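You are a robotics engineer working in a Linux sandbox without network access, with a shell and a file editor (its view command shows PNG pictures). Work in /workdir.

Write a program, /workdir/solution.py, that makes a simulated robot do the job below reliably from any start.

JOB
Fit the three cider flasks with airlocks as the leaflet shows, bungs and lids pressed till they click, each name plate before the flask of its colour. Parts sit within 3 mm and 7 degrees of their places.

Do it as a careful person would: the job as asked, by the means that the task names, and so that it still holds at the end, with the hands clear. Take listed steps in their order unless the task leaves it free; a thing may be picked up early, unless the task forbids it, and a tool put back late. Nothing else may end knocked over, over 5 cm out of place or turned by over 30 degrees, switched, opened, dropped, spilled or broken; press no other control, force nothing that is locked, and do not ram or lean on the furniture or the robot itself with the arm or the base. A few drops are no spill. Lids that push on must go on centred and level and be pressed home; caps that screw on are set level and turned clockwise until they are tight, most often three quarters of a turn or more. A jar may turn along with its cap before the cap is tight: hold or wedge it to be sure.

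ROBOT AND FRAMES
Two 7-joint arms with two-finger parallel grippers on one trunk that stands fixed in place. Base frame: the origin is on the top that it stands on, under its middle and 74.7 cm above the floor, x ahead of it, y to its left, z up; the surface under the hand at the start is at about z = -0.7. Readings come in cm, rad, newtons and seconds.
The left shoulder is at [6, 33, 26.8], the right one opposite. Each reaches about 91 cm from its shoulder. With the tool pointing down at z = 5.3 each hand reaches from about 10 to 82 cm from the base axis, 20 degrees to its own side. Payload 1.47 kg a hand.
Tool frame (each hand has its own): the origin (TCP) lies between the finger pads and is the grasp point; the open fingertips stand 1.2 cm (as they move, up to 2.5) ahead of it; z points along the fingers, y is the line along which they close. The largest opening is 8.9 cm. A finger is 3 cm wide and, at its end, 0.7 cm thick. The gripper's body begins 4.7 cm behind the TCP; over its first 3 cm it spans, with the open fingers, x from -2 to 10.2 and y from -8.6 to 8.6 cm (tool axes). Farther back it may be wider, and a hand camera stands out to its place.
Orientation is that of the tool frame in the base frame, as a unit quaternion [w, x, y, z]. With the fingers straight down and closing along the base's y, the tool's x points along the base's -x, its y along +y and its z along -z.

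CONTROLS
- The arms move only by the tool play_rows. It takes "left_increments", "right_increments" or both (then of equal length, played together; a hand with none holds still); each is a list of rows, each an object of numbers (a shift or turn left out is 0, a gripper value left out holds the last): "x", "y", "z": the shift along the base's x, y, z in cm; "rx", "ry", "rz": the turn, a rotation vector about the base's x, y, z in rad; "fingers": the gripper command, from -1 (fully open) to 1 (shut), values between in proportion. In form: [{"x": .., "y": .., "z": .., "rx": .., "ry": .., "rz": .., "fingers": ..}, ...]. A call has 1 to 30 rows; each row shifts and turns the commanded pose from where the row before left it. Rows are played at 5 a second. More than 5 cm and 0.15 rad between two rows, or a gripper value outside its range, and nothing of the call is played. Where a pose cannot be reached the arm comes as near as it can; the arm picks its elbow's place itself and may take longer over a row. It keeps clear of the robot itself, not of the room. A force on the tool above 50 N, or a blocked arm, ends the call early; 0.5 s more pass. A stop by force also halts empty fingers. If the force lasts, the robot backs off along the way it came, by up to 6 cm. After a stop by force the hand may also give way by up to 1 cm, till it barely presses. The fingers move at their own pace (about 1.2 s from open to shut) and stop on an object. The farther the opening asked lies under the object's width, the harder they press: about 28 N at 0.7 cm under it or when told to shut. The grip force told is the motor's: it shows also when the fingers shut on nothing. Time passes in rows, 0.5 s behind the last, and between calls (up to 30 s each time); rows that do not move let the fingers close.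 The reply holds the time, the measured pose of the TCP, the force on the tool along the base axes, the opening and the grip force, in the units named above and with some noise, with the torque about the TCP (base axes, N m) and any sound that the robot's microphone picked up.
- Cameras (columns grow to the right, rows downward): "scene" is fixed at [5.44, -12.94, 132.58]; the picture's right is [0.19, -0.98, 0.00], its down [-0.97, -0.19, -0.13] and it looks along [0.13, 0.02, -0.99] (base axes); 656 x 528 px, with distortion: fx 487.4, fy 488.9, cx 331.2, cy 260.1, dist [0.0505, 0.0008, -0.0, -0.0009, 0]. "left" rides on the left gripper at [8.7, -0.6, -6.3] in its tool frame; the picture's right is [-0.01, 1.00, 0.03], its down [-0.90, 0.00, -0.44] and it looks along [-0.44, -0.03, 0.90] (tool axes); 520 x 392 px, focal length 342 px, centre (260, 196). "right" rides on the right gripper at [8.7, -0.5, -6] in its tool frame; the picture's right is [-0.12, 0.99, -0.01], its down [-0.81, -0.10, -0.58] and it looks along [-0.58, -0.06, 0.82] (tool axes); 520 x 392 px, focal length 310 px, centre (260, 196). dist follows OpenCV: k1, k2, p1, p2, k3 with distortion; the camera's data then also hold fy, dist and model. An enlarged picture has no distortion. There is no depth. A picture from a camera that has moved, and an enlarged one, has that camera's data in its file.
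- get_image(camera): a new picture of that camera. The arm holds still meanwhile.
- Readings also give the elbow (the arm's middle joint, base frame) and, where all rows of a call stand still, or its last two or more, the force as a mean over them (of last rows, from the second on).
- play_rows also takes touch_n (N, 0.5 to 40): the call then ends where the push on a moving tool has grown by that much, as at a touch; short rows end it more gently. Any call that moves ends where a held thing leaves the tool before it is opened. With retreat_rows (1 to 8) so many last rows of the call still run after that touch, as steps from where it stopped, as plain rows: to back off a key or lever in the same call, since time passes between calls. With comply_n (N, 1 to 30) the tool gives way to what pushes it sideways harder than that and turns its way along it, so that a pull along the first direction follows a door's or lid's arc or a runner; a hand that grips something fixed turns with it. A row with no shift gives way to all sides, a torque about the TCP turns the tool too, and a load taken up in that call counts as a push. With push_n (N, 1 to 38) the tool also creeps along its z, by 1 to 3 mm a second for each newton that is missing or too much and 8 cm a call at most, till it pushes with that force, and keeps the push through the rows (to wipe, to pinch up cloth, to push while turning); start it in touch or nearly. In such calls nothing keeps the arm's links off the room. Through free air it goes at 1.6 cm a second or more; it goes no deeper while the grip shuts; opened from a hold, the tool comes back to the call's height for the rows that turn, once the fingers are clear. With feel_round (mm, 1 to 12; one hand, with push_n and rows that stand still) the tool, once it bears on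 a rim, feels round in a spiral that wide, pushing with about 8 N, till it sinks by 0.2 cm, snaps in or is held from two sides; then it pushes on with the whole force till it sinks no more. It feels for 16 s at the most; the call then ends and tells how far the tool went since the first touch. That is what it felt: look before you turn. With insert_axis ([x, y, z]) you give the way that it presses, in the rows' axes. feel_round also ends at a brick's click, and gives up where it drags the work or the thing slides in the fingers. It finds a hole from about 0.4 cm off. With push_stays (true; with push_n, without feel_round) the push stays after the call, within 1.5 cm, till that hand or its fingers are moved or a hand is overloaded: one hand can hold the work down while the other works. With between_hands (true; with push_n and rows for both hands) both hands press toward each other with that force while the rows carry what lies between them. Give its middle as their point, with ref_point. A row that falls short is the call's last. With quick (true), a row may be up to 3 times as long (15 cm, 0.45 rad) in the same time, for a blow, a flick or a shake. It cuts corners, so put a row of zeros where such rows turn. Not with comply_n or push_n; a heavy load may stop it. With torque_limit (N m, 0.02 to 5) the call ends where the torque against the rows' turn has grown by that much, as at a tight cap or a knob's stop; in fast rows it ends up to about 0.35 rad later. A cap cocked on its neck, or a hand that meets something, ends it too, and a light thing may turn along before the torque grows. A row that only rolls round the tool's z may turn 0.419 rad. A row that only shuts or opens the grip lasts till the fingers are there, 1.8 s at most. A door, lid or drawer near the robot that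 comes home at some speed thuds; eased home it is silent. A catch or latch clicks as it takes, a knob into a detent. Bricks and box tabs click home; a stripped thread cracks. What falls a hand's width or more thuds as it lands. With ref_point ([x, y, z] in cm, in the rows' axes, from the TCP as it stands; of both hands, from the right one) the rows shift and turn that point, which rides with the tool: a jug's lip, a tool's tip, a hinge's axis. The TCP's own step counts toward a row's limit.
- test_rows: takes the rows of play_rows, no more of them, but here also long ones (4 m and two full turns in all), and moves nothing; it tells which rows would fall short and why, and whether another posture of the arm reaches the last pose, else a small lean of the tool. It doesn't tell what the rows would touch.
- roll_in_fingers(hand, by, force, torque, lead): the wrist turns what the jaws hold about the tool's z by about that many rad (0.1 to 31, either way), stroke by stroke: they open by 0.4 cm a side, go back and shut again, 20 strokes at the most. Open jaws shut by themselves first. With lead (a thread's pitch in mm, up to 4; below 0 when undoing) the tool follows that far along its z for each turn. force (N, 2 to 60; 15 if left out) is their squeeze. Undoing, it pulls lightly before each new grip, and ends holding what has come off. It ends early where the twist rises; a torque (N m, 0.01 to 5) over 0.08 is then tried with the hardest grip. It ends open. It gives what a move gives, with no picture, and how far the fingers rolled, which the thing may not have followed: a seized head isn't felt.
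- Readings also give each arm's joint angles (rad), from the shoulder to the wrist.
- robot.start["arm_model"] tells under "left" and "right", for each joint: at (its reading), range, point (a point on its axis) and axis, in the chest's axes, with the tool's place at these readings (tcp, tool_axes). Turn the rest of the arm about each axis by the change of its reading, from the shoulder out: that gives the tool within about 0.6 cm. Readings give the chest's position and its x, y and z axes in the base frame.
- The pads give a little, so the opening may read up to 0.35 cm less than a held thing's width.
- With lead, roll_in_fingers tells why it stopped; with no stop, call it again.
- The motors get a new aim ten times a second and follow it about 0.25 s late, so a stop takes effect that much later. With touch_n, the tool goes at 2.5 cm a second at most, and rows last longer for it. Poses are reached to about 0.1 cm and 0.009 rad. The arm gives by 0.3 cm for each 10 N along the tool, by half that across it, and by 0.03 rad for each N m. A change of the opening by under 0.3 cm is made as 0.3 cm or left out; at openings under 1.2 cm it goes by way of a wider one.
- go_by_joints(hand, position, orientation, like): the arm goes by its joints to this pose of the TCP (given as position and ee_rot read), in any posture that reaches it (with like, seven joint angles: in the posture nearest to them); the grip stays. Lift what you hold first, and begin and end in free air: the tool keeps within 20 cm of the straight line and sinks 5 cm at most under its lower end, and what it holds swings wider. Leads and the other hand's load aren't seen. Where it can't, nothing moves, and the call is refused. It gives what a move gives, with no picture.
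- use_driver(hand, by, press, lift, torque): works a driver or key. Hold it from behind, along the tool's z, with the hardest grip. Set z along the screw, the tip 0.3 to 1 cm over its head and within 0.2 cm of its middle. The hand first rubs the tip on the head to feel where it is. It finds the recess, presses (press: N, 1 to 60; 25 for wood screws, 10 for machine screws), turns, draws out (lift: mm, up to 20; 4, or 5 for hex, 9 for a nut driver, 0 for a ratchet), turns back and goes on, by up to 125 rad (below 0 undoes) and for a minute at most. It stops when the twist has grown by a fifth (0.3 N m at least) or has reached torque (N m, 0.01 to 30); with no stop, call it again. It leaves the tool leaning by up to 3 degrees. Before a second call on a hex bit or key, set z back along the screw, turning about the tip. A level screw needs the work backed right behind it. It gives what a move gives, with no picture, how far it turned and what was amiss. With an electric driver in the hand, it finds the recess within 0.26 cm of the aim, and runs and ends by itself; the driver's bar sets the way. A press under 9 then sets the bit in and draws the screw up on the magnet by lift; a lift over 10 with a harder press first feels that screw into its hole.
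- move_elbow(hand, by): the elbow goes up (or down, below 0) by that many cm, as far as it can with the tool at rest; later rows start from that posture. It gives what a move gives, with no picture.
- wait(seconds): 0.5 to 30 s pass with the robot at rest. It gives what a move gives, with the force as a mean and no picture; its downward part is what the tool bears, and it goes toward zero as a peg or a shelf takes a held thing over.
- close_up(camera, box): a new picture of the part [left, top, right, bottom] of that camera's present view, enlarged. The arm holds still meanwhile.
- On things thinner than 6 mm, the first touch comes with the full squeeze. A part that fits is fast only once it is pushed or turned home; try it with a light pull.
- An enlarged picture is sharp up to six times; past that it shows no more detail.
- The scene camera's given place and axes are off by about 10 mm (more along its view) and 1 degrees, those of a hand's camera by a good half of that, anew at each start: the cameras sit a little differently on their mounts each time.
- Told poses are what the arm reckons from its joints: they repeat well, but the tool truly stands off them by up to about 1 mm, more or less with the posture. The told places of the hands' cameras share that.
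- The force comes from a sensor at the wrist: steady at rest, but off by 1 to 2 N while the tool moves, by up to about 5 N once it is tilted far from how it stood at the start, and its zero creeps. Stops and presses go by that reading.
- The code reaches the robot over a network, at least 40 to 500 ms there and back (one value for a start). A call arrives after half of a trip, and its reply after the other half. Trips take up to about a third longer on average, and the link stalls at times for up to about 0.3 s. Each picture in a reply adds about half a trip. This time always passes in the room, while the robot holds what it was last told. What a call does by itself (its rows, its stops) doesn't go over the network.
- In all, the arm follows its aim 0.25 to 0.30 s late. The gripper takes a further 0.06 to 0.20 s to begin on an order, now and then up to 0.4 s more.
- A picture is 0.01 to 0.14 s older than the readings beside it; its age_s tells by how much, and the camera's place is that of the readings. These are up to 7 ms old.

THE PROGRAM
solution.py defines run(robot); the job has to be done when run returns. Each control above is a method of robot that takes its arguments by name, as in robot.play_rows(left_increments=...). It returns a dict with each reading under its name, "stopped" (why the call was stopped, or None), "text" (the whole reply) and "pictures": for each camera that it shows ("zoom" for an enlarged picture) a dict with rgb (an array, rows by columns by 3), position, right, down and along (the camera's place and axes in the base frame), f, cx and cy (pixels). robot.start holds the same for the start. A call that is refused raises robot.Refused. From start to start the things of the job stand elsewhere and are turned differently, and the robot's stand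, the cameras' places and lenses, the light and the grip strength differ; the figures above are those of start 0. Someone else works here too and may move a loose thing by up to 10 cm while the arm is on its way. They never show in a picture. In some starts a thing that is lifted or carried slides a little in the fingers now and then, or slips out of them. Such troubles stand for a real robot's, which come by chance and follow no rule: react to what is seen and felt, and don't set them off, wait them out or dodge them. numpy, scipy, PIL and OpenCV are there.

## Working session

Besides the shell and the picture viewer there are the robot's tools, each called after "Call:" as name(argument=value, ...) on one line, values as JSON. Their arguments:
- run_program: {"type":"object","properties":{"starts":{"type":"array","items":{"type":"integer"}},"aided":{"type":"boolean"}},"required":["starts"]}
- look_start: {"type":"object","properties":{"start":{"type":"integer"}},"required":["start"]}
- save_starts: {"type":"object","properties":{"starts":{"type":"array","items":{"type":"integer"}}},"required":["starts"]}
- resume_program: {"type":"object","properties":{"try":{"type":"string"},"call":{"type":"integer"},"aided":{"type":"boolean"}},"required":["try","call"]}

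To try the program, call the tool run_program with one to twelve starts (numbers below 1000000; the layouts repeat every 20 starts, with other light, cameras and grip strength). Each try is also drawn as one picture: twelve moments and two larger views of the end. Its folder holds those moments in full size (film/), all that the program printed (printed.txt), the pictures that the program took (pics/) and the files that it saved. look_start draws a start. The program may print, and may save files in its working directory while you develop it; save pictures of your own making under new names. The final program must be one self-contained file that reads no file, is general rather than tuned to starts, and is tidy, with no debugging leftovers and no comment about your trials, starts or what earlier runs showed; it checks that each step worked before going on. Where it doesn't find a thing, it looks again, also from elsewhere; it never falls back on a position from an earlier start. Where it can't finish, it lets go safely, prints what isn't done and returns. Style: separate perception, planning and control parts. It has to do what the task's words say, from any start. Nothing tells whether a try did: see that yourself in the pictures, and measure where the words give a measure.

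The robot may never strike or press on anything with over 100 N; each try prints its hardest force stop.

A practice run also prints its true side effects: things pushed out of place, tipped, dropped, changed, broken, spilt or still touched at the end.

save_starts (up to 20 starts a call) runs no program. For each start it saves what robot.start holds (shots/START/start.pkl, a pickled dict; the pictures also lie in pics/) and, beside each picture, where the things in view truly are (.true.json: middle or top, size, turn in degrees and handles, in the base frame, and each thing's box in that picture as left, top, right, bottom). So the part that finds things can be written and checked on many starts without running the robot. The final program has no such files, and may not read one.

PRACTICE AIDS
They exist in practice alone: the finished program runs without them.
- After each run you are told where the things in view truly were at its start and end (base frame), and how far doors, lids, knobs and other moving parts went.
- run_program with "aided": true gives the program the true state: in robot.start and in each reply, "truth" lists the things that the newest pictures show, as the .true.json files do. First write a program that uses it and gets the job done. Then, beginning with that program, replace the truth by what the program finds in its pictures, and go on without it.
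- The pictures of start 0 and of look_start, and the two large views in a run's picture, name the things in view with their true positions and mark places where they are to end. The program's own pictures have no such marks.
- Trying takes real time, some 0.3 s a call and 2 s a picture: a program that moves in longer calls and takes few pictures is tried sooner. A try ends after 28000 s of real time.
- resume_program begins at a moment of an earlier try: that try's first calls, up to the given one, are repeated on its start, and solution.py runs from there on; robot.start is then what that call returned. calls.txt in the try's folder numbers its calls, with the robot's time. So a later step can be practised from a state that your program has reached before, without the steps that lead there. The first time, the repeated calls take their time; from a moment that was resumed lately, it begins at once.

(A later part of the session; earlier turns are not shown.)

Call:
resume_program(try="020_start98", call=368, aided=true)

```text
start 98: the program did not end by itself; ended at 3016 s after 903 calls; force stops 0; side effects: tf bell is still touched; picture: runs/021_start98/film.png
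truly, at the start (base frame, cm): airlock cup middle [47.9, -5.1, 3.4], turned 129.0 degrees; red name plate middle [41.3, -63.6, 2.5], turned 138.0 degrees; airlock cup middle [37.8, 8.0, 3.4], turned -32.0 degrees; airlock bell middle [35.3, 21.1, 1.4], turned 87.0 degrees; yellow name plate middle [30.1, -53.5, 2.5], turned 138.0 degrees; airlock cup middle [49.1, 19.3, 3.4], turned -162.0 degrees; green name plate middle [35.7, -58.5, 2.5], turned 139.0 degrees; rubber bung middle [51.5, -29.7, 1.1], turned -31.0 degrees; airlock lid middle [43.2, 16.1, 0.8], turned 80.0 degrees; rubber bung middle [58.1, -41.7, 1.1], turned -13.0 degrees; airlock lid middle [57.1, -53.3, 0.8], turned -111.0 degrees; rubber bung middle [49.7, -73.7, 1.1], turned 63.0 degrees; airlock lid middle [54.5, -7.9, 0.8], turned 29.0 degrees; airlock rest middle [28.9, 11.5, 1.0], turned -82.0 degrees; leaflet middle [66.1, 19.9, 12.6], turned -84.0 degrees
truly, at the end (base frame, cm): airlock cup middle [40.4, 1.4, 1.7], turned 46.0 degrees; airlock bell middle [19.2, -67.8, 1.4], turned 135.0 degrees; red name plate middle [27.0, -11.9, 2.4], turned -83.0 degrees; airlock cup middle [36.4, -10.6, 19.5], turned -53.0 degrees; airlock bell middle [38.2, -22.7, 23.5], turned -38.0 degrees; yellow name plate middle [31.2, -53.0, 1.6], turned 22.0 degrees; airlock cup middle [41.3, -57.4, 1.7], turned -120.0 degrees; airlock bell middle [38.1, -22.4, 20.0], turned -112.0 degrees; green name plate middle [30.3, -35.9, 2.4], turned 98.0 degrees; rubber bung middle [38.1, -22.6, 16.8], turned -25.0 degrees; airlock lid middle [59.5, -55.1, 0.8], turned -101.0 degrees; rubber bung middle [36.4, -10.6, 16.8], turned -103.0 degrees; airlock lid middle [65.5, -21.0, 1.8], turned 134.0 degrees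; rubber bung middle [39.7, -34.6, 16.8], turned 41.0 degrees; airlock lid middle [61.8, -5.7, 0.8], turned 13.0 degrees; airlock rest middle [28.9, 11.5, 1.0], turned -82.0 degrees
5 -0.02 -0.07]/1 
1267 3004 rack_offset [ 0.06 -0.2   0.01] 
1269 3009 insert False clicks 3 
1271 3011 find_held moved [0.   0.01 0.01] 0.2deg err[-0.02 -0.   -0.05]/1 
1271 3011 rack_offset [ 0.01 -0.15  0.04] 
  # calls 1272 pics 203 sim 3012 robot wall 2235 own 465
Traceback (most recent call last):
  File "solution.py", line 2186, in run
    try: _run(robot)
         ~~~~^^^^^^^
  File "solution.py", line 2173, in run
    job.work()
    ~~~~~~~~^^
  File "solution.py", line 2154, in work
    self.fill(kind, flask)
    ~~~~~~~~~^^^^^^^^^^^^^
  File "solution.py", line 2143, in fill
    if (kind, flask) in self.world.fitted or not self.attempt(kind, flask):
                                                 ~~~~~~~~~~~~^^^^^^^^^^^^^
  File "solution.py", line 2121, in attempt
    fitter.seat()
    ~~~~~~~~~~~^^
  File "solution.py", line 2066, in seat
    if self.insert(visit.goal) or self.kind.clicks and driver.clicks > clicks:
       ~~~~~~~~~~~^^^^^^^^^^^^
  File "/workdir/dev/trace_dev.py", line 21, in g
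    t=time.process_time(); r=f(*a,**k); t=time.process_time()-t
                             ~^^^^^^^^
  File "solution.py", line 2032, in insert
    return driver.move(arm, goal, 0.4, touch_n=TOUCH) and driver.move(arm, goal)
           ~~~~~~~~~~~^^^^^^^^^^^^^^^^^^^^^^^^^^^^^^^
  File "solution.py", line 1776, in move
    return not self.play(arm, rows, **options)["stopped"]
               ~~~~~~~~~^^^^^^^^^^^^^^^^^^^^^^
  File "solution.py", line 1763, in play
    reply = self.call("play_rows", **{f"{arm.side}_increments": rows[first:first + 30]}, **options)
  File "solution.py", line 1743, in call
    reply = getattr(self.robot, control)(**arguments)
  File "/workdir/dev/rec.py", line 18, in f
    try: r=getattr(s.r,n)(**k)
           ~~~~~~~~~~~~~~^^^^^
  File "/workdir/dev/rec.py", line 4, in h
    def h(*a): raise KeyboardInterrupt('watchdog')
               ^^^^^^^^^^^^^^^^^^^^^^^^^^^^^^^^^^^
KeyboardInterrupt: watchdog
```

```bash
cd /workdir; grep -v "rack_offset\|joints off" runs/021_start98/printed.txt | sed 's/ q\[.*//; s/ losses.*//; s/  */ /g' | cut -c1-200 | sed -n 10,190p
```

```text
 395 866 look_at [ 35.25 -23.24 8.5 ] [('right', array([ 23.53, -24.81, 53.02]))] 
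 395 866 calibrate [ 35.39 -22.94 -0.48] 0.970 0.71 
 395 866 match_plates [red name plate yellow name plate green name plate] 
 395 866 take_stock views 10 missing [('yellow name plate', 1), ('green name plate', 1)] doubt [green name plate@[ 36.19 -57.6 2.35]/0 lid@[ 41.27 -16.25 1.77]/107 lid@[ 44.86 -39.09 0.66]/0] (21s)
 397 892 look_at [ 36.19 -57.6 2.35] [('right', array([ 49.2 , -66.26, 45.86]))] 
 397 892 take_stock views 11 missing [('yellow name plate', 1)] doubt [] 
 399 896 look_at [ 89.69 -82.15 0.52] [('right', array([ 61.9 , -81.89, 51.15]))] 
 399 896 take_stock views 12 missing [('yellow name plate', 1)] doubt [] 
 403 904 look_at [71.85 48.64 0.52] [('left', array([69.7 , 39.78, 45.39]))] 
 403 904 take_stock views 13 missing [('yellow name plate', 1)] doubt [] 
 406 910 look_at [28.25 42.69 0.52] [('left', array([34.56, 61.28, 41.96]))] 
 406 910 take_stock views 14 missing [('yellow name plate', 1)] doubt [] 
 408 913 look_at [60.95 24.95 0.52] [('left', array([51.97, 31.06, 45.03]))] 
 408 913 take_stock views 15 missing [('yellow name plate', 1)] doubt [] 
 413 925 look_at [-4.18 14.05 0.52] [('right', array([ 5.06, 13.79, 45.78]))] 
 413 925 take_stock views 16 missing [('yellow name plate', 1)] doubt [] 
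 418 938 look_at [63.11 9.1 0.52] [('left', array([64.98, 28.16, 42.24]))] 
 418 938 take_stock views 17 missing [('yellow name plate', 1)] doubt [] 
 421 944 look_at [66.71 41.89 0.52] [('left', array([57.02, 42.03, 45.27]))] 
 421 944 take_stock views 18 missing [('yellow name plate', 1)] doubt [] 
 425 954 look_at [ 79.78 -83.5 0.52] [('right', array([ 76.7 , -74.62, 45.82]))] 
 425 954 take_stock views 19 missing [('yellow name plate', 1)] doubt [] 
 429 962 look_at [57.07 38.55 0.52] [('left', array([48.23, 65.18, 50.56]))] 
 429 962 take_stock views 20 missing [('yellow name plate', 1)] doubt [] 
 432 969 look_at [ 10.42 -92.96 0.52] [('right', array([ 13.08, -101.49, 45.84]))] 
 432 969 take_stock views 21 missing [('yellow name plate', 1)] doubt [] 
 436 976 look_at [ 79.96 -10.81 0.52] [('right', array([76.93, -2.37, 45.89]))] 
 436 976 take_stock views 22 missing [('yellow name plate', 1)] doubt [] 
 440 986 look_at [-6.88 33.87 0.52] [('left', array([-22.93, 33.74, 43.45]))] 
 440 986 take_stock views 23 missing [('yellow name plate', 1)] doubt [] 
 443 993 look_at [ 89.69 -82.15 0.52] [('right', array([ 80.85, -56.04, 51.3 ]))] 
 443 993 take_stock views 1 missing [('yellow name plate', 1)] doubt [] 
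 446 998 look_at [ 10.42 -92.96 0.52] [('right', array([ -2.18, -92.03, 44.95]))] 
 446 998 take_stock views 2 missing [('yellow name plate', 1)] doubt [] 
 449 1004 look_at [ 81.85 -24.68 0.52] [('right', array([ 78.58, -33.41, 45.81]))] 
 449 1004 take_stock views 3 missing [('yellow name plate', 1)] doubt [] 
 453 1011 look_at [34.19 43.51 0.52] [('left', array([41.37, 62.19, 41.75]))] 
 453 1011 take_stock views 4 missing [('yellow name plate', 1)] doubt [] 
 456 1019 look_at [ 5.28 -55.31 0.52] [('right', array([-12.59, -63.37, 42.39]))] 
 456 1019 take_stock views 5 missing [] doubt [] 
 456 1019 next_transfer ======== right yellow name plate@[ 30.07 -53.29 2.35]/0 w4.7 tilt 0->0 seat True
 457 1023 set_fingers 5.97 -> 5.92 0.2 
 460 1028 follow_up yellow name plate@[ 31.55 -53.21 2.35]/0 share 0.65 like 0.35
Setback: the yellow name plate does not lie as it was seen.
 461 1031 next_transfer ======== right yellow name plate@[ 31.55 -53.21 2.35]/0 w0.8 tilt 38->38 seat True
 462 1035 set_fingers 2.08 -> 2.03 0.0 
 465 1041 follow_up yellow name plate@[ 31.55 -53.21 2.35]/0 share 0.60 like 0.09
Setback: the yellow name plate does not lie as it was seen.
 468 1046 look_at [ 31.55 -53.21 1.52] [('right', array([ 43.37, -61.73, 45.38]))] 
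 470 1050 look_at [ 31.55 -53.21 1.52] [('right', array([ 20.82, -52.96, 46.53]))] 
 470 1050 take_stock views 2 missing [('yellow name plate', 1)] doubt [] 
 472 1054 look_at [ 57.26 -66.39 0.52] [('right', array([ 50.31, -87.31, 41.16]))] 
 472 1054 take_stock views 3 missing [('yellow name plate', 1)] doubt [] 
 475 1060 look_at [ 16.54 -19.46 0.52] [('right', array([16.28, -7.26, 45.15]))] 
 475 1060 take_stock views 4 missing [('yellow name plate', 1)] doubt [] 
 477 1065 look_at [ 62.48 -45.49 0.52] [('right', array([ 55.88, -53.54, 45.6 ]))] 
 477 1065 take_stock views 5 missing [('yellow name plate', 1)] doubt [] 
 479 1069 look_at [ 21.77 -87.37 0.52] [('right', array([ 30.75, -102.33, 43.35]))] 
 479 1069 take_stock views 6 missing [('yellow name plate', 1)] doubt [] 
 482 1076 look_at [34.19 43.51 0.52] [('left', array([30.52, 63.93, 41.36]))] 
 482 1076 take_stock views 7 missing [('yellow name plate', 1)] doubt [] 
 484 1080 look_at [49.24 7.21 0.52] [('left', array([47.37, 3.42, 46.17]))] 
 484 1080 take_stock views 8 missing [('yellow name plate', 1)] doubt [] 
 487 1087 look_at [-4.45 16.03 0.52] [('left', array([ 2.33, 21.51, 45.54]))] 
 487 1087 take_stock views 9 missing [('yellow name plate', 1)] doubt [] 
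 490 1094 look_at [71.85 48.64 0.52] [('left', array([63.67, 61.93, 43.57]))] 
 490 1094 take_stock views 10 missing [('yellow name plate', 1)] doubt [] 
 493 1099 look_at [27.89 30.53 0.52] [('left', array([32.03, 27.74, 46.07]))] 
 493 1099 take_stock views 11 missing [('yellow name plate', 1)] doubt [] 
 498 1111 look_at [78.87 -2.88 0.52] [('right', array([75.79, 5.64, 45.84]))] 
 498 1111 take_stock views 12 missing [('yellow name plate', 1)] doubt [] 
 503 1121 look_at [59.78 18.74 0.52] [('left', array([53.11, 20.05, 45.86]))] 
 503 1121 take_stock views 13 missing [('yellow name plate', 1)] doubt [] 
 507 1132 look_at [ 7.63 -42.88 0.52] [('right', array([ 13.89, -50.81, 45.62]))] 
 507 1132 take_stock views 14 missing [('yellow name plate', 1)] doubt [] 
 509 1138 look_at [ 89.69 -82.15 0.52] [('right', array([ 80.87, -55.96, 51.3 ]))] 
 509 1138 take_stock views 15 missing [('yellow name plate', 1)] doubt [] 
 514 1151 look_at [ 7.18 -24.77 0.52] [('left', array([ 0.22, -19.88, 45.61]))] 
 514 1151 take_stock views 16 missing [('yellow name plate', 1)] doubt [] 
 514 1151 next_transfer ======== None 
 514 1151 next_transfer ======== right red name plate@[ 41.08 -63.4 2.35]/0 w4.7 tilt 0->0 seat True
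 515 1155 set_fingers 5.97 -> 5.92 0.0 
 521 1169 follow_up red name plate@[ 41.03 -63.6 2.35]/0 share 0.65 like 0.49
 523 1174 follow_up red name plate@[ 40.93 -63.68 2.35]/0 share 0.65 like 0.49
 526 1179 set_fingers 3.47 -> 4.64 28.1 
 533 1191 find_held moved [-0.13 -0.02 -0.13] 0.1deg 
 535 1195 sink 4.0 -> 0.91 side [0.06 0.05] clicks 0 
 536 1196 sink 8.0 -> 0.82 side [0.13 0.01] clicks 0 
 537 1215 insert True clicks 0 
 538 1217 set_fingers 5.37 -> 5.31 0.0 
 540 1220 set_fingers 3.37 -> 3.33 0.0 
 542 1224 sink 4.0 -> 0.21 side [ 0.01 -0.01] clicks 0 
 543 1225 sink 8 -> 0.25 side [0.1 0.02] clicks 0 
 543 1225 press_home 0.25 clicks 0 
 547 1231 next_transfer ======== right green name plate@[ 35.56 -58.57 2.35]/0 w4.7 tilt 0->0 seat True
 548 1235 set_fingers 5.97 -> 5.92 0.0 
 551 1240 follow_up green name plate@[ 35.88 -58.25 2.35]/0 share 0.65 like 0.28
 553 1245 follow_up green name plate@[ 35.56 -58.44 2.35]/0 share 0.65 like 0.32
Setback: the green name plate does not lie as it was seen.
 555 1250 next_transfer ======== right green name plate@[ 35.56 -58.44 2.35]/0 w4.7 tilt 0->0 seat True
 556 1252 set_fingers 5.97 -> 5.92 0.0 
 559 1256 follow_up green name plate@[ 36.27 -58.71 2.35]/0 share 0.65 like 0.28
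 561 1261 follow_up green name plate@[ 35.79 -58.83 2.35]/0 share 0.65 like 0.28
Setback: the green name plate does not lie as it was seen.
 563 1266 next_transfer ======== right green name plate@[ 35.79 -58.83 2.35]/0 w4.7 tilt 0->0 seat True
 564 1268 set_fingers 5.97 -> 5.92 0.0 
 567 1272 follow_up green name plate@[ 36.28 -58.74 2.35]/0 share 0.65 like 0.28
 569 1277 follow_up green name plate@[ 35.77 -58.84 2.35]/0 share 0.65 like 0.28
Setback: the green name plate does not lie as it was seen.
 571 1281 next_transfer ======== right green name plate@[ 35.77 -58.84 2.35]/0 w4.7 tilt 0->0 seat True
 572 1284 set_fingers 5.97 -> 5.92 0.0 
 575 1287 follow_up green name plate@[ 36.28 -58.73 2.35]/0 share 0.65 like 0.28
 577 1292 follow_up green name plate@[ 35.74 -58.79 2.35]/0 share 0.65 like 0.30
Setback: the green name plate does not lie as it was seen.
 579 1297 next_transfer ======== right green name plate@[ 35.74 -58.79 2.35]/0 w4.7 tilt 0->0 seat True
 580 1299 set_fingers 5.97 -> 5.92 0.1 
 583 1303 follow_up green name plate@[ 36.28 -58.72 2.35]/0 share 0.65 like 0.28
 585 1307 follow_up green name plate@[ 35.79 -58.88 2.35]/0 share 0.65 like 0.29
Setback: the green name plate does not lie as it was seen.
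 587 1312 next_transfer ======== right green name plate@[ 35.79 -58.88 2.35]/0 w4.7 tilt 0->0 seat True
 588 1315 set_fingers 5.97 -> 5.92 0.1 
 591 1318 follow_up green name plate@[ 36.29 -58.73 2.35]/0 share 0.65 like 0.28
 593 1323 follow_up green name plate@[ 35.73 -58.72 2.35]/0 share 0.65 like 0.29
Setback: the green name plate does not lie as it was seen.
 597 1330 look_at [ 89.69 -82.15 0.52] [('right', array([ 80.87, -55.96, 51.3 ]))] 
 597 1330 take_stock views 1 missing [('yellow name plate', 1)] doubt [] 
 600 1336 look_at [ 10.42 -92.96 0.52] [('right', array([ -2.16, -92.09, 44.94]))] 
 600 1336 take_stock views 2 missing [('yellow name plate', 1)] doubt [] 
 603 1341 look_at [ 81.85 -24.68 0.52] [('right', array([ 78.58, -33.6 , 45.82]))] 
 603 1341 take_stock views 3 missing [('yellow name plate', 1)] doubt [] 
 607 1349 look_at [34.19 43.51 0.52] [('left', array([41.37, 62.24, 41.79]))] 
 607 1349 take_stock views 4 missing [('yellow name plate', 1)] doubt [] 
 610 1357 look_at [ 5.56 -57.29 0.52] [('right', array([-12.05, -65.57, 42.53]))] 
 610 1357 take_stock views 5 missing [] doubt [] 
 610 1357 next_transfer ======== right yellow name plate@[ 30.09 -53.31 2.35]/0 w4.7 tilt 0->0 seat True
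 611 1360 set_fingers 5.97 -> 5.92 0.1 
 614 1365 follow_up yellow name plate@[ 31.53 -53.11 2.35]/0 share 0.65 like 0.40
Setback: the yellow name plate does not lie as it was seen.
 615 1368 next_transfer ======== right yellow name plate@[ 31.53 -53.11 2.35]/0 w4.7 tilt 0->0 seat True
 616 1371 set_fingers 5.97 -> 5.92 0.0 
 619 1375 follow_up yellow name plate@[ 31.75 -53.14 2.35]/0 share 0.65 like 0.33
 621 1380 follow_up yellow name plate@[ 30.89 -53.38 2.35]/0 share 0.65 like 0.30
Setback: the yellow name plate does not lie as it was seen.
 623 1384 next_transfer ======== right yellow name plate@[ 30.89 -53.38 2.35]/0 w4.7 tilt 0->0 seat True
 624 1387 set_fingers 5.97 -> 5.92 0.2 
 627 1391 follow_up yellow name plate@[ 31.66 -53.13 2.35]/0 share 0.65 like 0.35
 629 1395 follow_up yellow name plate@[ 30.85 -53.3 2.35]/0 share 0.65 like 0.30
Setback: the yellow name plate does not lie as it was seen.
 631 1400 next_transfer ======== right yellow name plate@[ 30.85 -53.3 2.35]/0 w4.7 tilt 0->0 seat True
 632 1403 set_fingers 5.97 -> 5.92 0.1 
 635 1406 follow_up yellow name plate@[ 31.58 -53.06 2.35]/0 share 0.65 like 0.31
 637 1411 follow_up yellow name plate@[ 30.88 -53.39 2.35]/0 share 0.65 like 0.30
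Setback: the yellow name plate does not lie as it was seen.
 639 1416 next_transfer ======== right yellow name plate@[ 30.88 -53.39 2.35]/0 w4.7 tilt 0->0 seat True
 640 1419 set_fingers 5.97 -> 5.92 0.1 
 643 1422 follow_up yellow name plate@[ 31.61 -53.07 2.35]/0 share 0.65 like 0.32
 645 1427 follow_up yellow name plate@[ 30.87 -53.31 2.35]/0 share 0.65 like 0.30
Setback: the yellow name plate does not lie as it was seen.
 647 1432 next_transfer ======== right yellow name plate@[ 30.87 -53.31 2.35]/0 w4.7 tilt 0->0 seat True
 648 1434 set_fingers 5.97 -> 5.92 0.1 
 651 1438 follow_up yellow name plate@[ 31.65 -53.14 2.35]/0 share 0.65 like 0.35
 653 1442 follow_up yellow name plate@[ 30.89 -53.45 2.35]/0 share 0.65 like 0.28
Setback: the yellow name plate does not lie as it was seen.
 655 1447 next_transfer ======== right green name plate@[ 35.73 -58.72 2.35]/0 w4.7 tilt 0->0 seat True
 656 1449 set_fingers 5.97 -> 5.92 0.0 
 659 1454 follow_up green name plate@[ 35.73 -58.72 2.35]/0 share 0.65 like 0.13
Setback: the green name plate does not lie as it was seen.
 662 1461 look_at [ 35.73 -58.72 1.52] [('right', array([ 48.66, -67.36, 45.05]))] 
 664 1465 look_at [ 35.73 -58.72 1.52] [('right', array([ 26.06, -58.36, 46.75]))] 
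 664 1465 take_stock views 2 missing [] doubt [] 
 664 1465 next_transfer ======== right green name plate@[ 35.44 -58.35 2.35]/0 w0.8 tilt 45->45 seat True
 665 1469 set_fingers 2.08 -> 2.03 0.1 
 669 1479 follow_up green name plate@[ 35.3 -58.41 2.35]/0 share 0.60 like 0.45
 671 1484 follow_up green name plate@[ 35.29 -58.4 2.35]/0 share 0.65 like 0.55
 674 1489 set_fingers -0.42 -> 0.77 28.3 
 681 1500 find_held moved [-0.02 -0.07 -0.02] 0.4deg 
 683 1505 sink 4.0 -> 0.80 side [ 0.04 -0.05] clicks 0 
 684 1507 sink 8.0 -> -0.02 side [0.04 0.02] clicks 0 
 684 1507 insert True clicks 0 
 685 1508 set_fingers 1.48 -> 1.47 0.0 
 687 1512 set_fingers 0.00 -> 0.00 23.0 
```

View /workdir/runs/021_start98/film.png

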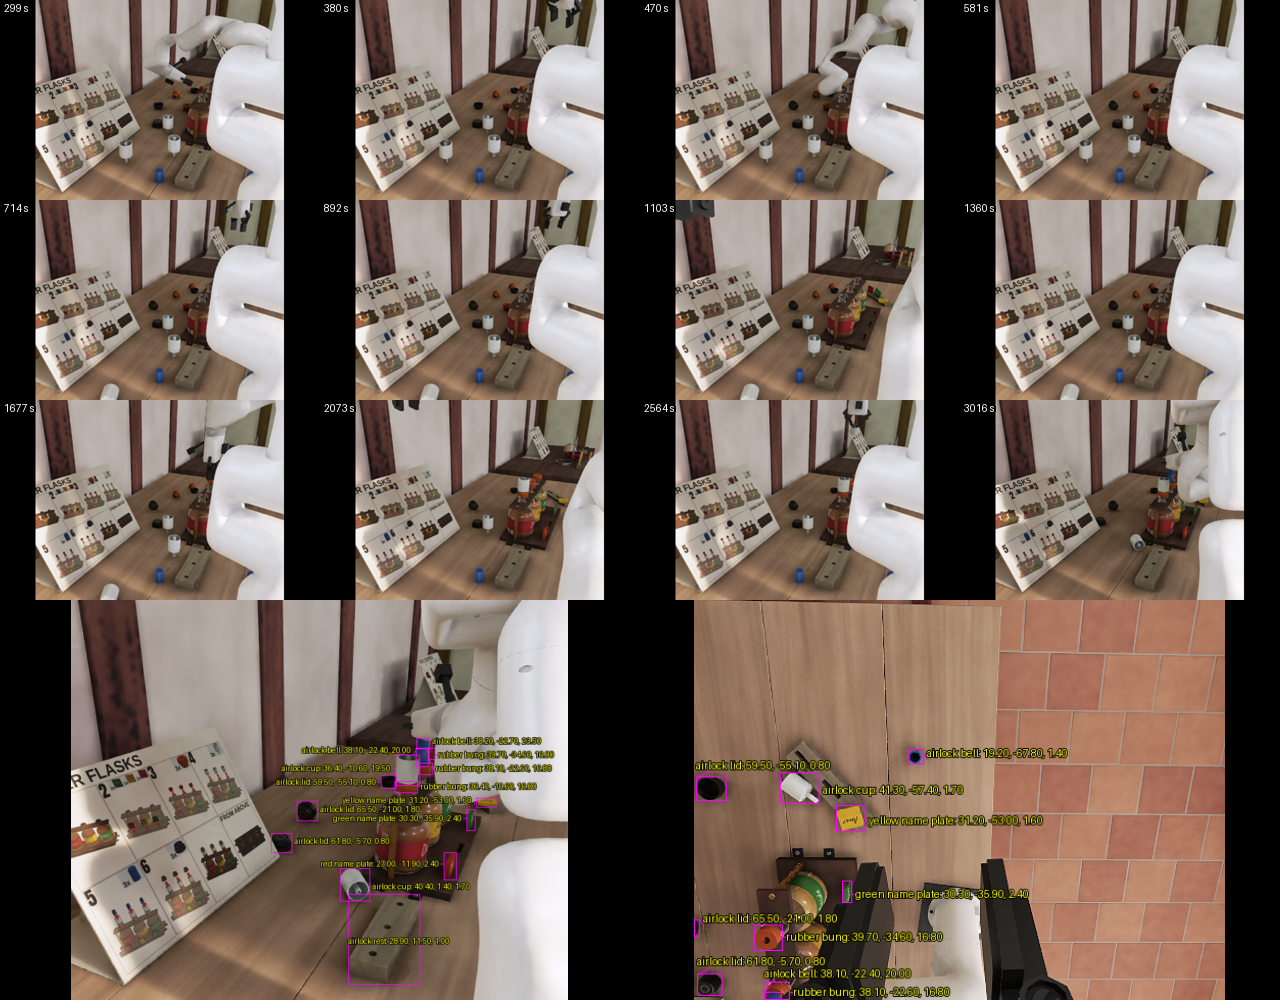

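```bash
cd /workdir && cat > dev/tr.sh <<'E'
#!/bin/bash
# dev/tr.sh RUN [from-call] [to-call]: compact trace
grep -v "joints off\|take_stock views.*doubt \[\] *$" /workdir/runs/$1*/printed.txt | awk -v a=${2:-0} -v b=${3:-99999} '{ if ($1 ~ /^[0-9]+$/) c=$1; if (c>=a && c<=b) print }' | sed 's/ q\[.*//; s/ losses.*//; s/  */ /g; s/\[(.*array.*//; s/ clicks [0-9]//; s/share /s/; s/like /l/; s/next_transfer ====//; s/name plate//' | cut -c1-170
E
chmod +x dev/tr.sh; dev/tr.sh 021 688 | grep -v "look_at\|rack_offset" | head -230
```

```text
 689 1515 sink 4.0 -> 0.55 side [0.06 0.01] 
 690 1516 sink 8 -> 0.56 side [ 0.06 -0.03] 
 690 1516 press_home 0.56 
Setback: the green  is not home.
 694 1523 ==== left green @[ 30.32 -35.87 2.8 ]/0 w0.8 tilt 38->38 seat True
 695 1526 set_fingers 2.08 -> 2.03 0.0 
 702 1543 follow_up green @[ 30.32 -35.83 2.8 ]/0 s0.66 l0.51
 704 1547 follow_up green @[ 30.35 -36. 2.8 ]/0 s1.00 l0.60
 707 1553 set_fingers -0.42 -> 0.80 28.2 
 714 1564 find_held moved [0.34 0. 0.35] 17.1deg 
Setback: the green  sits too far askew in the fingers.
 720 1576 find_held moved [ 0. -0. 0.] 0.1deg 
 722 1578 find_held moved [0.01 0.01 0. ] 0.2deg 
 724 1582 sink 4.0 -> 0.32 side [-0.03 -0.04] 
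 725 1584 set_fingers 1.48 -> 1.47 0.1 
 728 1589 ==== left green @[ 30.32 -35.83 2.8 ]/0 w0.8 tilt 45->45 seat True
 729 1592 set_fingers 2.08 -> 2.08 0.0 
 732 1596 follow_up green @[ 30.27 -35.9 2.8 ]/0 s0.66 l0.60
 734 1601 follow_up green @[ 30.37 -36.18 2.8 ]/0 s1.00 l0.48
 737 1606 set_fingers -0.42 -> 0.77 27.6 
 744 1617 find_held moved [-0.29 -0.02 0.5 ] 0.1deg 
 746 1619 find_held moved [-0. -0. -0.] 0.0deg 
 748 1624 sink 4.0 -> -0.11 side [ 0.02 -0.04] 
 748 1624 insert True 
 749 1626 set_fingers 1.48 -> 1.47 0.0 
 751 1629 set_fingers 0.00 -> 0.00 22.7 
 753 1632 sink 4.0 -> 0.10 side [-0.01 -0.05] 
 754 1634 sink 8 -> 0.10 side [ 0.01 -0.06] 
 754 1634 press_home 0.10 
 758 1641 ==== right bung@[ 51.6 -29.69 0.99]/0 w3.9 tilt 0->0 seat True
 759 1644 set_fingers 5.23 -> 5.28 0.0 
 764 1654 follow_up bung@[ 51.52 -29.71 0.99]/0 s1.00 l0.46
 766 1659 follow_up bung@[ 51.48 -29.72 0.99]/0 s1.00 l0.44
 769 1665 set_fingers 2.43 -> 3.52 27.9 
 776 1675 find_held moved [-0.06 -0.05 -0.06] 0.2deg 
 778 1680 sink 4.0 -> 0.92 side [ 0.01 -0.03] 
 779 1681 sink 8.0 -> 0.82 side [ 0.05 -0.06] 
 # stop 780 stopped in row 10 (right hand): it sank and bears again, or is held from two sides; the commanded pose is now the measured one
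 # heard 780 snap
 780 1684 insert True 
 781 1686 set_fingers 4.63 -> 4.61 0.0 
 784 1690 ==== right bung@[ 64.19 -41.42 1.34]/65 w3.9 tilt 14->60 seat True
 785 1692 set_fingers 5.23 -> 5.20 0.1 
 788 1698 follow_up bung@[ 64.18 -41.23 1.34]/65 s1.00 l0.53
 790 1703 follow_up bung@[ 64.04 -41.18 1.34]/65 s1.00 l0.51
 793 1709 set_fingers 2.43 -> 3.52 28.1 
 801 1726 find_held moved [-0.06 -0.05 -0.08] 0.1deg 
 803 1731 sink 4.0 -> -0.03 side [-0.05 -0.03] 
 803 1731 insert True 
 # heard 804 snap
 804 1733 sink 28.0 -> -0.20 side [ 0.01 -0.01] 
 805 1735 set_fingers 4.63 -> 4.61 0.0 
 808 1740 ==== right bung@[ 64.34 -62.09 0.99]/180 w3.9 tilt 30->60 seat False
 809 1748 set_fingers 5.23 -> 5.20 0.0 
 813 1754 follow_up bung@[ 64.06 -62.32 0.99]/180 s1.00 l0.35
 815 1759 follow_up bung@[ 63.85 -62.48 0.99]/180 s1.00 l0.31
 818 1765 set_fingers 2.43 -> 3.55 27.9 
 826 1780 find_held moved [-0.12 -0.05 -0.24] 0.1deg err[ 0.03 -0.03 -0.17]/90 
 828 1786 sink 4.0 -> -0.03 side [0.01 0.01] 
 829 1787 set_fingers 4.63 -> 4.67 0.1 
 832 1793 ==== right bung@[ 63.38 -37.29 1.51]/90 w3.9 tilt 30->60 seat True
 833 1796 set_fingers 5.23 -> 5.25 0.1 
 837 1806 follow_up bung@[ 63.03 -37.35 1.51]/90 err[ 0.03 -0.15 -0.09]/90 s1.00 l0.38
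 839 1810 follow_up bung@[ 63.09 -37.24 1.51]/90 err[ 0.09 -0.04 -0.09]/90 s1.00 l0.40
 842 1816 set_fingers 2.43 -> 3.65 28.4 
 850 1830 find_held moved [-0.09 -0.02 -0.07] 0.1deg err[-0.22 -0.08 0.14]/0 
 852 1831 find_held moved [-0.01 -0.02 -0. ] 0.1deg err[-0.19 -0.12 0.17]/1 
 854 1836 sink 4.0 -> 1.40 side [0.02 0.04] 
 855 1837 sink 8.0 -> 1.40 side [0.01 0.05] 
 # stop 856 stopped in row 10 (right hand): it sank and bears again, or is held from two sides; the commanded pose is now the measured one
 # heard 856 snap
 856 1847 insert True 
 857 1848 set_fingers 4.73 -> 4.72 0.1 
 860 1853 ==== right cup@[41.02 36.22 1.56]/90 w4.0 tilt 60->30 seat True
 861 1856 set_fingers 5.33 -> 5.31 0.0 
 865 1863 follow_up cup@[40.93 36.28 1.56]/90 err[ 0.03 0.08 -0.14]/90 s1.00 l0.48
 867 1866 follow_up cup@[40.96 36.23 1.56]/90 err[ 0.06 0.03 -0.14]/90 s1.00 l0.48
 870 1873 set_fingers 3.23 -> 3.84 17.9 
 878 1887 find_held moved [ 0.15 -0.03 -0.29] 0.1deg err[-0.05 0.07 0.14]/0 
 880 1889 find_held moved [0. 0. 0.] 0.1deg err[-0.03 0.04 0.17]/0 
 882 1894 sink 4.0 -> 1.23 side [-0.06 0. ] 
 883 1896 sink 8.0 -> 0.17 side [0.02 0.04] 
 883 1896 insert True 
 884 1898 set_fingers 4.73 -> 4.77 0.1 
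 886 1901 set_fingers 2.73 -> 2.75 0.0 
 888 1904 sink 4.0 -> 0.23 side [0.08 0.02] 
 889 1907 sink 25 -> -0.25 side [0.06 0.03] 
 889 1907 press_home -0.25 
 893 1912 ==== left cup@[37.74 8.12 3.32]/0 w4.0 tilt 0->0 seat True
 894 1914 set_fingers 5.33 -> 5.36 0.0 
 900 1927 follow_up cup@[37.83 7.99 3.32]/0 err[ 0.03 -0.01 -0.08]/0 s1.00 l0.63
 902 1931 follow_up cup@[37.79 8.01 3.32]/0 err[-0.01 0.01 -0.08]/0 s1.00 l0.60
 905 1938 set_fingers 3.23 -> 3.81 16.1 
 912 1950 find_held moved [-0.02 -0.02 -0.03] 0.1deg err[-0.01 -0.04 -0.11]/1 
 914 1956 sink 4.0 -> 0.07 side [-0.02 0. ] 
 914 1956 insert True 
 915 1957 set_fingers 4.73 -> 4.77 0.1 
 917 1961 set_fingers 2.73 -> 2.75 0.0 
 919 1965 sink 4.0 -> 0.15 side [ 0.01 -0.03] 
 920 1968 sink 25 -> 0.12 side [ 0.03 -0.02] 
 920 1968 press_home 0.12 
 924 1973 ==== right cup@[47.9 -5.06 3.32]/0 w4.0 tilt 0->0 seat True
 925 1979 set_fingers 5.33 -> 5.57 0.0 
 931 1993 follow_up cup@[47.9 -5.06 3.32]/0 err[ 0. 0.04 -0.08]/0 s1.00 l0.07
Setback: the cup does not lie as it was seen.
 936 2000 take_stock views 2 missing [('cup', 1)] doubt [] (5s)
 941 2017 take_stock views 3 missing [('cup', 1)] doubt [] (5s)
 946 2034 take_stock views 4 missing [('cup', 1)] doubt [] (8s)
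 948 2046 take_stock views 5 missing [('cup', 1)] doubt [] (7s)
 952 2062 take_stock views 6 missing [('cup', 1)] doubt [] (7s)
 955 2076 take_stock views 7 missing [('cup', 1)] doubt [] (7s)
 959 2091 take_stock views 8 missing [('cup', 1)] doubt [cup@[ 12.71 -75.61 3.32]/0 cup@[ 29.84 -72.8 3.3 ]/164 cup@[ 11.22 -67.59 1.56]/90] (7s)
 961 2101 take_stock views 9 missing [('cup', 1)] doubt [cup@[ 29.84 -72.8 3.3 ]/164 cup@[ 11.22 -67.59 1.56]/90] (7s)
 963 2112 take_stock views 10 missing [('cup', 1)] doubt [cup@[ 32.19 -48.52 1.56]/90] (7s)
 965 2121 take_stock views 11 missing [('cup', 1)] doubt [] (9s)
 969 2138 take_stock views 12 missing [('cup', 1)] doubt [] (10s)
 971 2151 take_stock views 13 missing [('cup', 1)] doubt [] (10s)
 973 2164 take_stock views 14 missing [('cup', 1)] doubt [] (10s)
 976 2180 take_stock views 15 missing [('cup', 1)] doubt [] (10s)
 979 2196 take_stock views 16 missing [('cup', 1)] doubt [] (10s)
 979 2196 ==== None 
 984 2217 take_stock views 1 missing [('cup', 1)] doubt [cup@[ 74.27 -81.01 3.3 ]/164] 
 986 2222 take_stock views 2 missing [('cup', 1)] doubt [cup@[ 55.86 -68.93 1.56]/90] (3s)
 988 2227 take_stock views 3 missing [('cup', 1)] doubt [cup@[ 12.29 -66.7 3.3 ]/164 cup@[ 29.31 -73.11 3.3 ]/164 cup@[ 55.86 -68.93 1.56]/90 cup@[ 12.74 -75.01 3.32]/0] 
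 990 2235 take_stock views 4 missing [('cup', 1)] doubt [cup@[ 55.86 -68.93 1.56]/90] (5s)
 992 2245 take_stock views 5 missing [('cup', 1)] doubt [cup@[ 45.49 -51.75 1.56]/90] (5s)
 995 2255 take_stock views 6 missing [('cup', 1)] doubt [cup@[ 45.49 -51.75 1.56]/90] (4s)
 998 2267 take_stock views 7 missing [('cup', 1)] doubt [] (6s)
1000 2277 take_stock views 8 missing [('cup', 1)] doubt [cup@[ 60.01 -10.51 3.3 ]/164] (6s)
1005 2293 take_stock views 9 missing [('cup', 1)] doubt [cup@[ 60.01 -10.51 3.3 ]/164] (6s)
1010 2310 take_stock views 10 missing [('cup', 1)] doubt [] (7s)
1015 2327 take_stock views 11 missing [('cup', 1)] doubt [] (7s)
1020 2346 take_stock views 12 missing [('cup', 1)] doubt [] (6s)
1026 2367 take_stock views 13 missing [('cup', 1)] doubt [] (6s)
1029 2380 take_stock views 14 missing [('cup', 1)] doubt [] (6s)
1031 2389 take_stock views 15 missing [] doubt [] (6s)
1031 2389 ==== right cup@[47.83 -5.06 3.32]/0 w4.0 tilt 0->0 seat True
1032 2398 set_fingers 5.33 -> 5.57 0.1 
1038 2410 follow_up cup@[48.46 -5.92 1.56]/90 err[ 0.56 -0.82 -1.84]/0 s1.00 l0.16
Setback: the cup does not lie as it was seen.
1039 2414 ==== right cup@[48.46 -5.92 1.56]/90 w4.0 tilt 64->30 seat True
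1040 2417 set_fingers 5.33 -> 5.57 0.1 
1044 2424 follow_up cup@[47.98 -5.35 3.32]/0 err[ 0.08 -0.25 -0.08]/0 s1.00 l0.27
Setback: the cup does not lie as it was seen.
1045 2428 ==== right cup@[47.98 -5.35 3.32]/0 w4.0 tilt 0->0 seat True
1046 2429 set_fingers 5.33 -> 5.57 0.1 
1050 2435 follow_up cup@[47.98 -5.35 3.32]/0 err[ 0.08 -0.25 -0.08]/0 s1.00 l0.05
Setback: the cup does not lie as it was seen.
1055 2444 take_stock views 2 missing [('cup', 1)] doubt [] (5s)
1060 2460 take_stock views 3 missing [('cup', 1)] doubt [cup@[30.41 4.75 3.3 ]/164] (5s)
1062 2471 take_stock views 4 missing [('cup', 1)] doubt [] (8s)
1066 2489 take_stock views 5 missing [('cup', 1)] doubt [cup@[ 12.48 -35.88 1.56]/90 cup@[ 31.07 -19.53 3.3 ]/164] (8s)
1068 2501 take_stock views 6 missing [('cup', 1)] doubt [cup@[ 12.48 -35.88 1.56]/90 cup@[ 31.07 -19.53 3.3 ]/164 cup@[68.93 -0.3 3.3 ]/164] (8s)
1070 2514 take_stock views 7 missing [('cup', 1)] doubt [cup@[68.93 -0.3 3.3 ]/164] (10s)
1072 2528 take_stock views 8 missing [('cup', 1)] doubt [] (10s)
1074 2541 take_stock views 9 missing [('cup', 1)] doubt [cup@[ 66.03 -64.78 3.3 ]/164] (10s)
1076 2554 take_stock views 10 missing [('cup', 1)] doubt [cup@[ 48.32 -53.89 3.3 ]/164 cup@[ 57.23 -42.12 3.32]/0] (8s)
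1078 2564 take_stock views 11 missing [('cup', 1)] doubt [] (11s)
1082 2582 take_stock views 12 missing [('cup', 1)] doubt [] (12s)
1086 2602 take_stock views 13 missing [('cup', 1)] doubt [] (11s)
1090 2619 take_stock views 14 missing [('cup', 1)] doubt [cup@[47.83 -5.23 3.32]/0] (10s)
1092 2633 take_stock views 15 missing [('cup', 1)] doubt [cup@[47.83 -5.23 3.32]/0] (10s)
1096 2652 take_stock views 16 missing [('cup', 1)] doubt [] (10s)
1096 2652 ==== None 
1096 2652 ==== right bell@[35.41 21.14 1.25]/0 w2.4 tilt 0->0 seat True
 # heard 1097 thud
1097 2666 set_fingers 3.70 -> 3.71 0.1 
1100 2671 follow_up bell@[35.34 21.15 1.25]/0 err[ 0.04 0.05 -0.15]/0 s1.00 l0.57
1102 2676 follow_up bell@[35.25 21.1 1.25]/0 err[-0.05 0. -0.15]/0 s1.00 l0.57
1105 2681 set_fingers 1.70 -> 2.40 22.2 
1112 2693 find_held moved [-0.07 -0.05 -0.07] 0.1deg err[-0.17 0.13 -0.17]/0 
1115 2699 insert True 
 # heard 1116 thud, thud
1116 2700 set_fingers 3.10 -> 3.12 0.1 
1119 2703 find_seated NoneNone 
Setback: the bell is not where it was left.
1124 2710 take_stock views 2 missing [] doubt [] (3s)
1124 2710 ==== right bell@[12.61 7.7 1.25]/0 w2.4 tilt 0->0 seat True
1125 2716 set_fingers 3.70 -> 3.71 0.0 
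1128 2722 follow_up bell@[12.63 7.71 1.25]/0 err[ 0.03 0.11 -0.15]/0 s1.00 l0.58
1130 2727 follow_up bell@[12.72 7.68 1.25]/0 err[ 0.12 0.08 -0.15]/0 s1.00 l0.61
1133 2732 set_fingers 1.70 -> 2.40 17.1 
1140 2743 find_held moved [-0.08 -0.02 -0.08] 0.1deg err[ 0.01 -0.09 -0.15]/1 
1143 2749 insert True 
1144 2751 set_fingers 3.10 -> 3.12 0.1 
1147 2753 find_seated NoneNone 
Setback: the bell is not where it was left.
1197 2864 ==== left bell@[53.85 4.37 0.72]/90 w2.4 tilt 21->75 seat True
1198 2869 set_fingers 3.70 -> 3.76 0.1 
1204 2880 follow_up bell@[53.65 4.12 0.72]/90 err[-0.05 -0.08 -0.08]/90 s1.00 l0.54
1206 2886 follow_up bell@[53.7 4.1 0.72]/90 err[-0. -0.1 -0.08]/90 s1.00 l0.51
Setback: the bell does not lie as it was seen.
1208 2890 ==== left bell@[53.7 4.1 0.72]/90 w2.4 tilt 15->75 seat True
1209 2894 set_fingers 3.70 -> 3.76 0.1 
1213 2900 follow_up bell@[53.73 4.17 0.72]/90 err[ 0.03 -0.03 -0.08]/90 s1.00 l0.52
1215 2904 follow_up bell@[53.79 4.17 0.72]/90 err[ 0.09 -0.03 -0.08]/90 s1.00 l0.53
1218 2911 set_fingers 1.70 -> 2.40 21.8 
1226 2926 find_held moved [-0.05 -0. -0.06] 0.3deg err[ 0.02 -0.07 -0.06]/1 
1228 2931 insert False 
1230 2932 find_held moved [0. 0. 0.01] 0.2deg err[ 0.02 -0.08 -0.09]/1 
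1232 2937 insert False 
1234 2938 find_held moved [ 0. -0. 0.] 0.1deg err[ 0.05 -0.04 -0.07]/1 
1236 2944 insert False 
Setback: the bell does not go into its place.
1244 2962 find_held moved [ 0. -0.02 0. ] 0.3deg err[ 0.09 -0.01 -0.09]/91 
1246 2965 sink 4.0 -> 0.09 side [-0.06 -0.03] 
1247 2967 set_fingers 3.10 -> 3.12 0.0 
1250 2972 ==== left bell@[53.73 4.17 0.72]/90 w2.4 tilt 15->75 seat True
1251 2975 set_fingers 3.70 -> 3.71 0.0 
1254 2979 follow_up bell@[53.65 4.24 0.72]/90 err[ 0.05 -0.06 -0.08]/90 s1.00 l0.50
1256 2983 follow_up bell@[53.74 4.27 0.72]/90 err[ 0.14 -0.03 -0.08]/90 s1.00 l0.55
1259 2989 set_fingers 1.70 -> 2.40 21.8 
1267 3004 find_held moved [-0.05 -0.01 -0.06] 0.3deg err[ 0.05 -0.02 -0.07]/1 
1269 3009 insert False 
1271 3011 find_held moved [0. 0.01 0.01] 0.2deg err[-0.02 -0. -0.05]/1 
 # calls 1272 pics 203 sim 3012 robot wall 2235 own 465
Traceback (most recent call last):
 File "solution.py", line 2186, in run
 try: _run(robot)
 ~~~~^^^^^^^
 File "solution.py", line 2173, in run
 job.work()
 ~~~~~~~~^^
 File "solution.py", line 2154, in work
 self.fill(kind, flask)
 ~~~~~~~~~^^^^^^^^^^^^^
```

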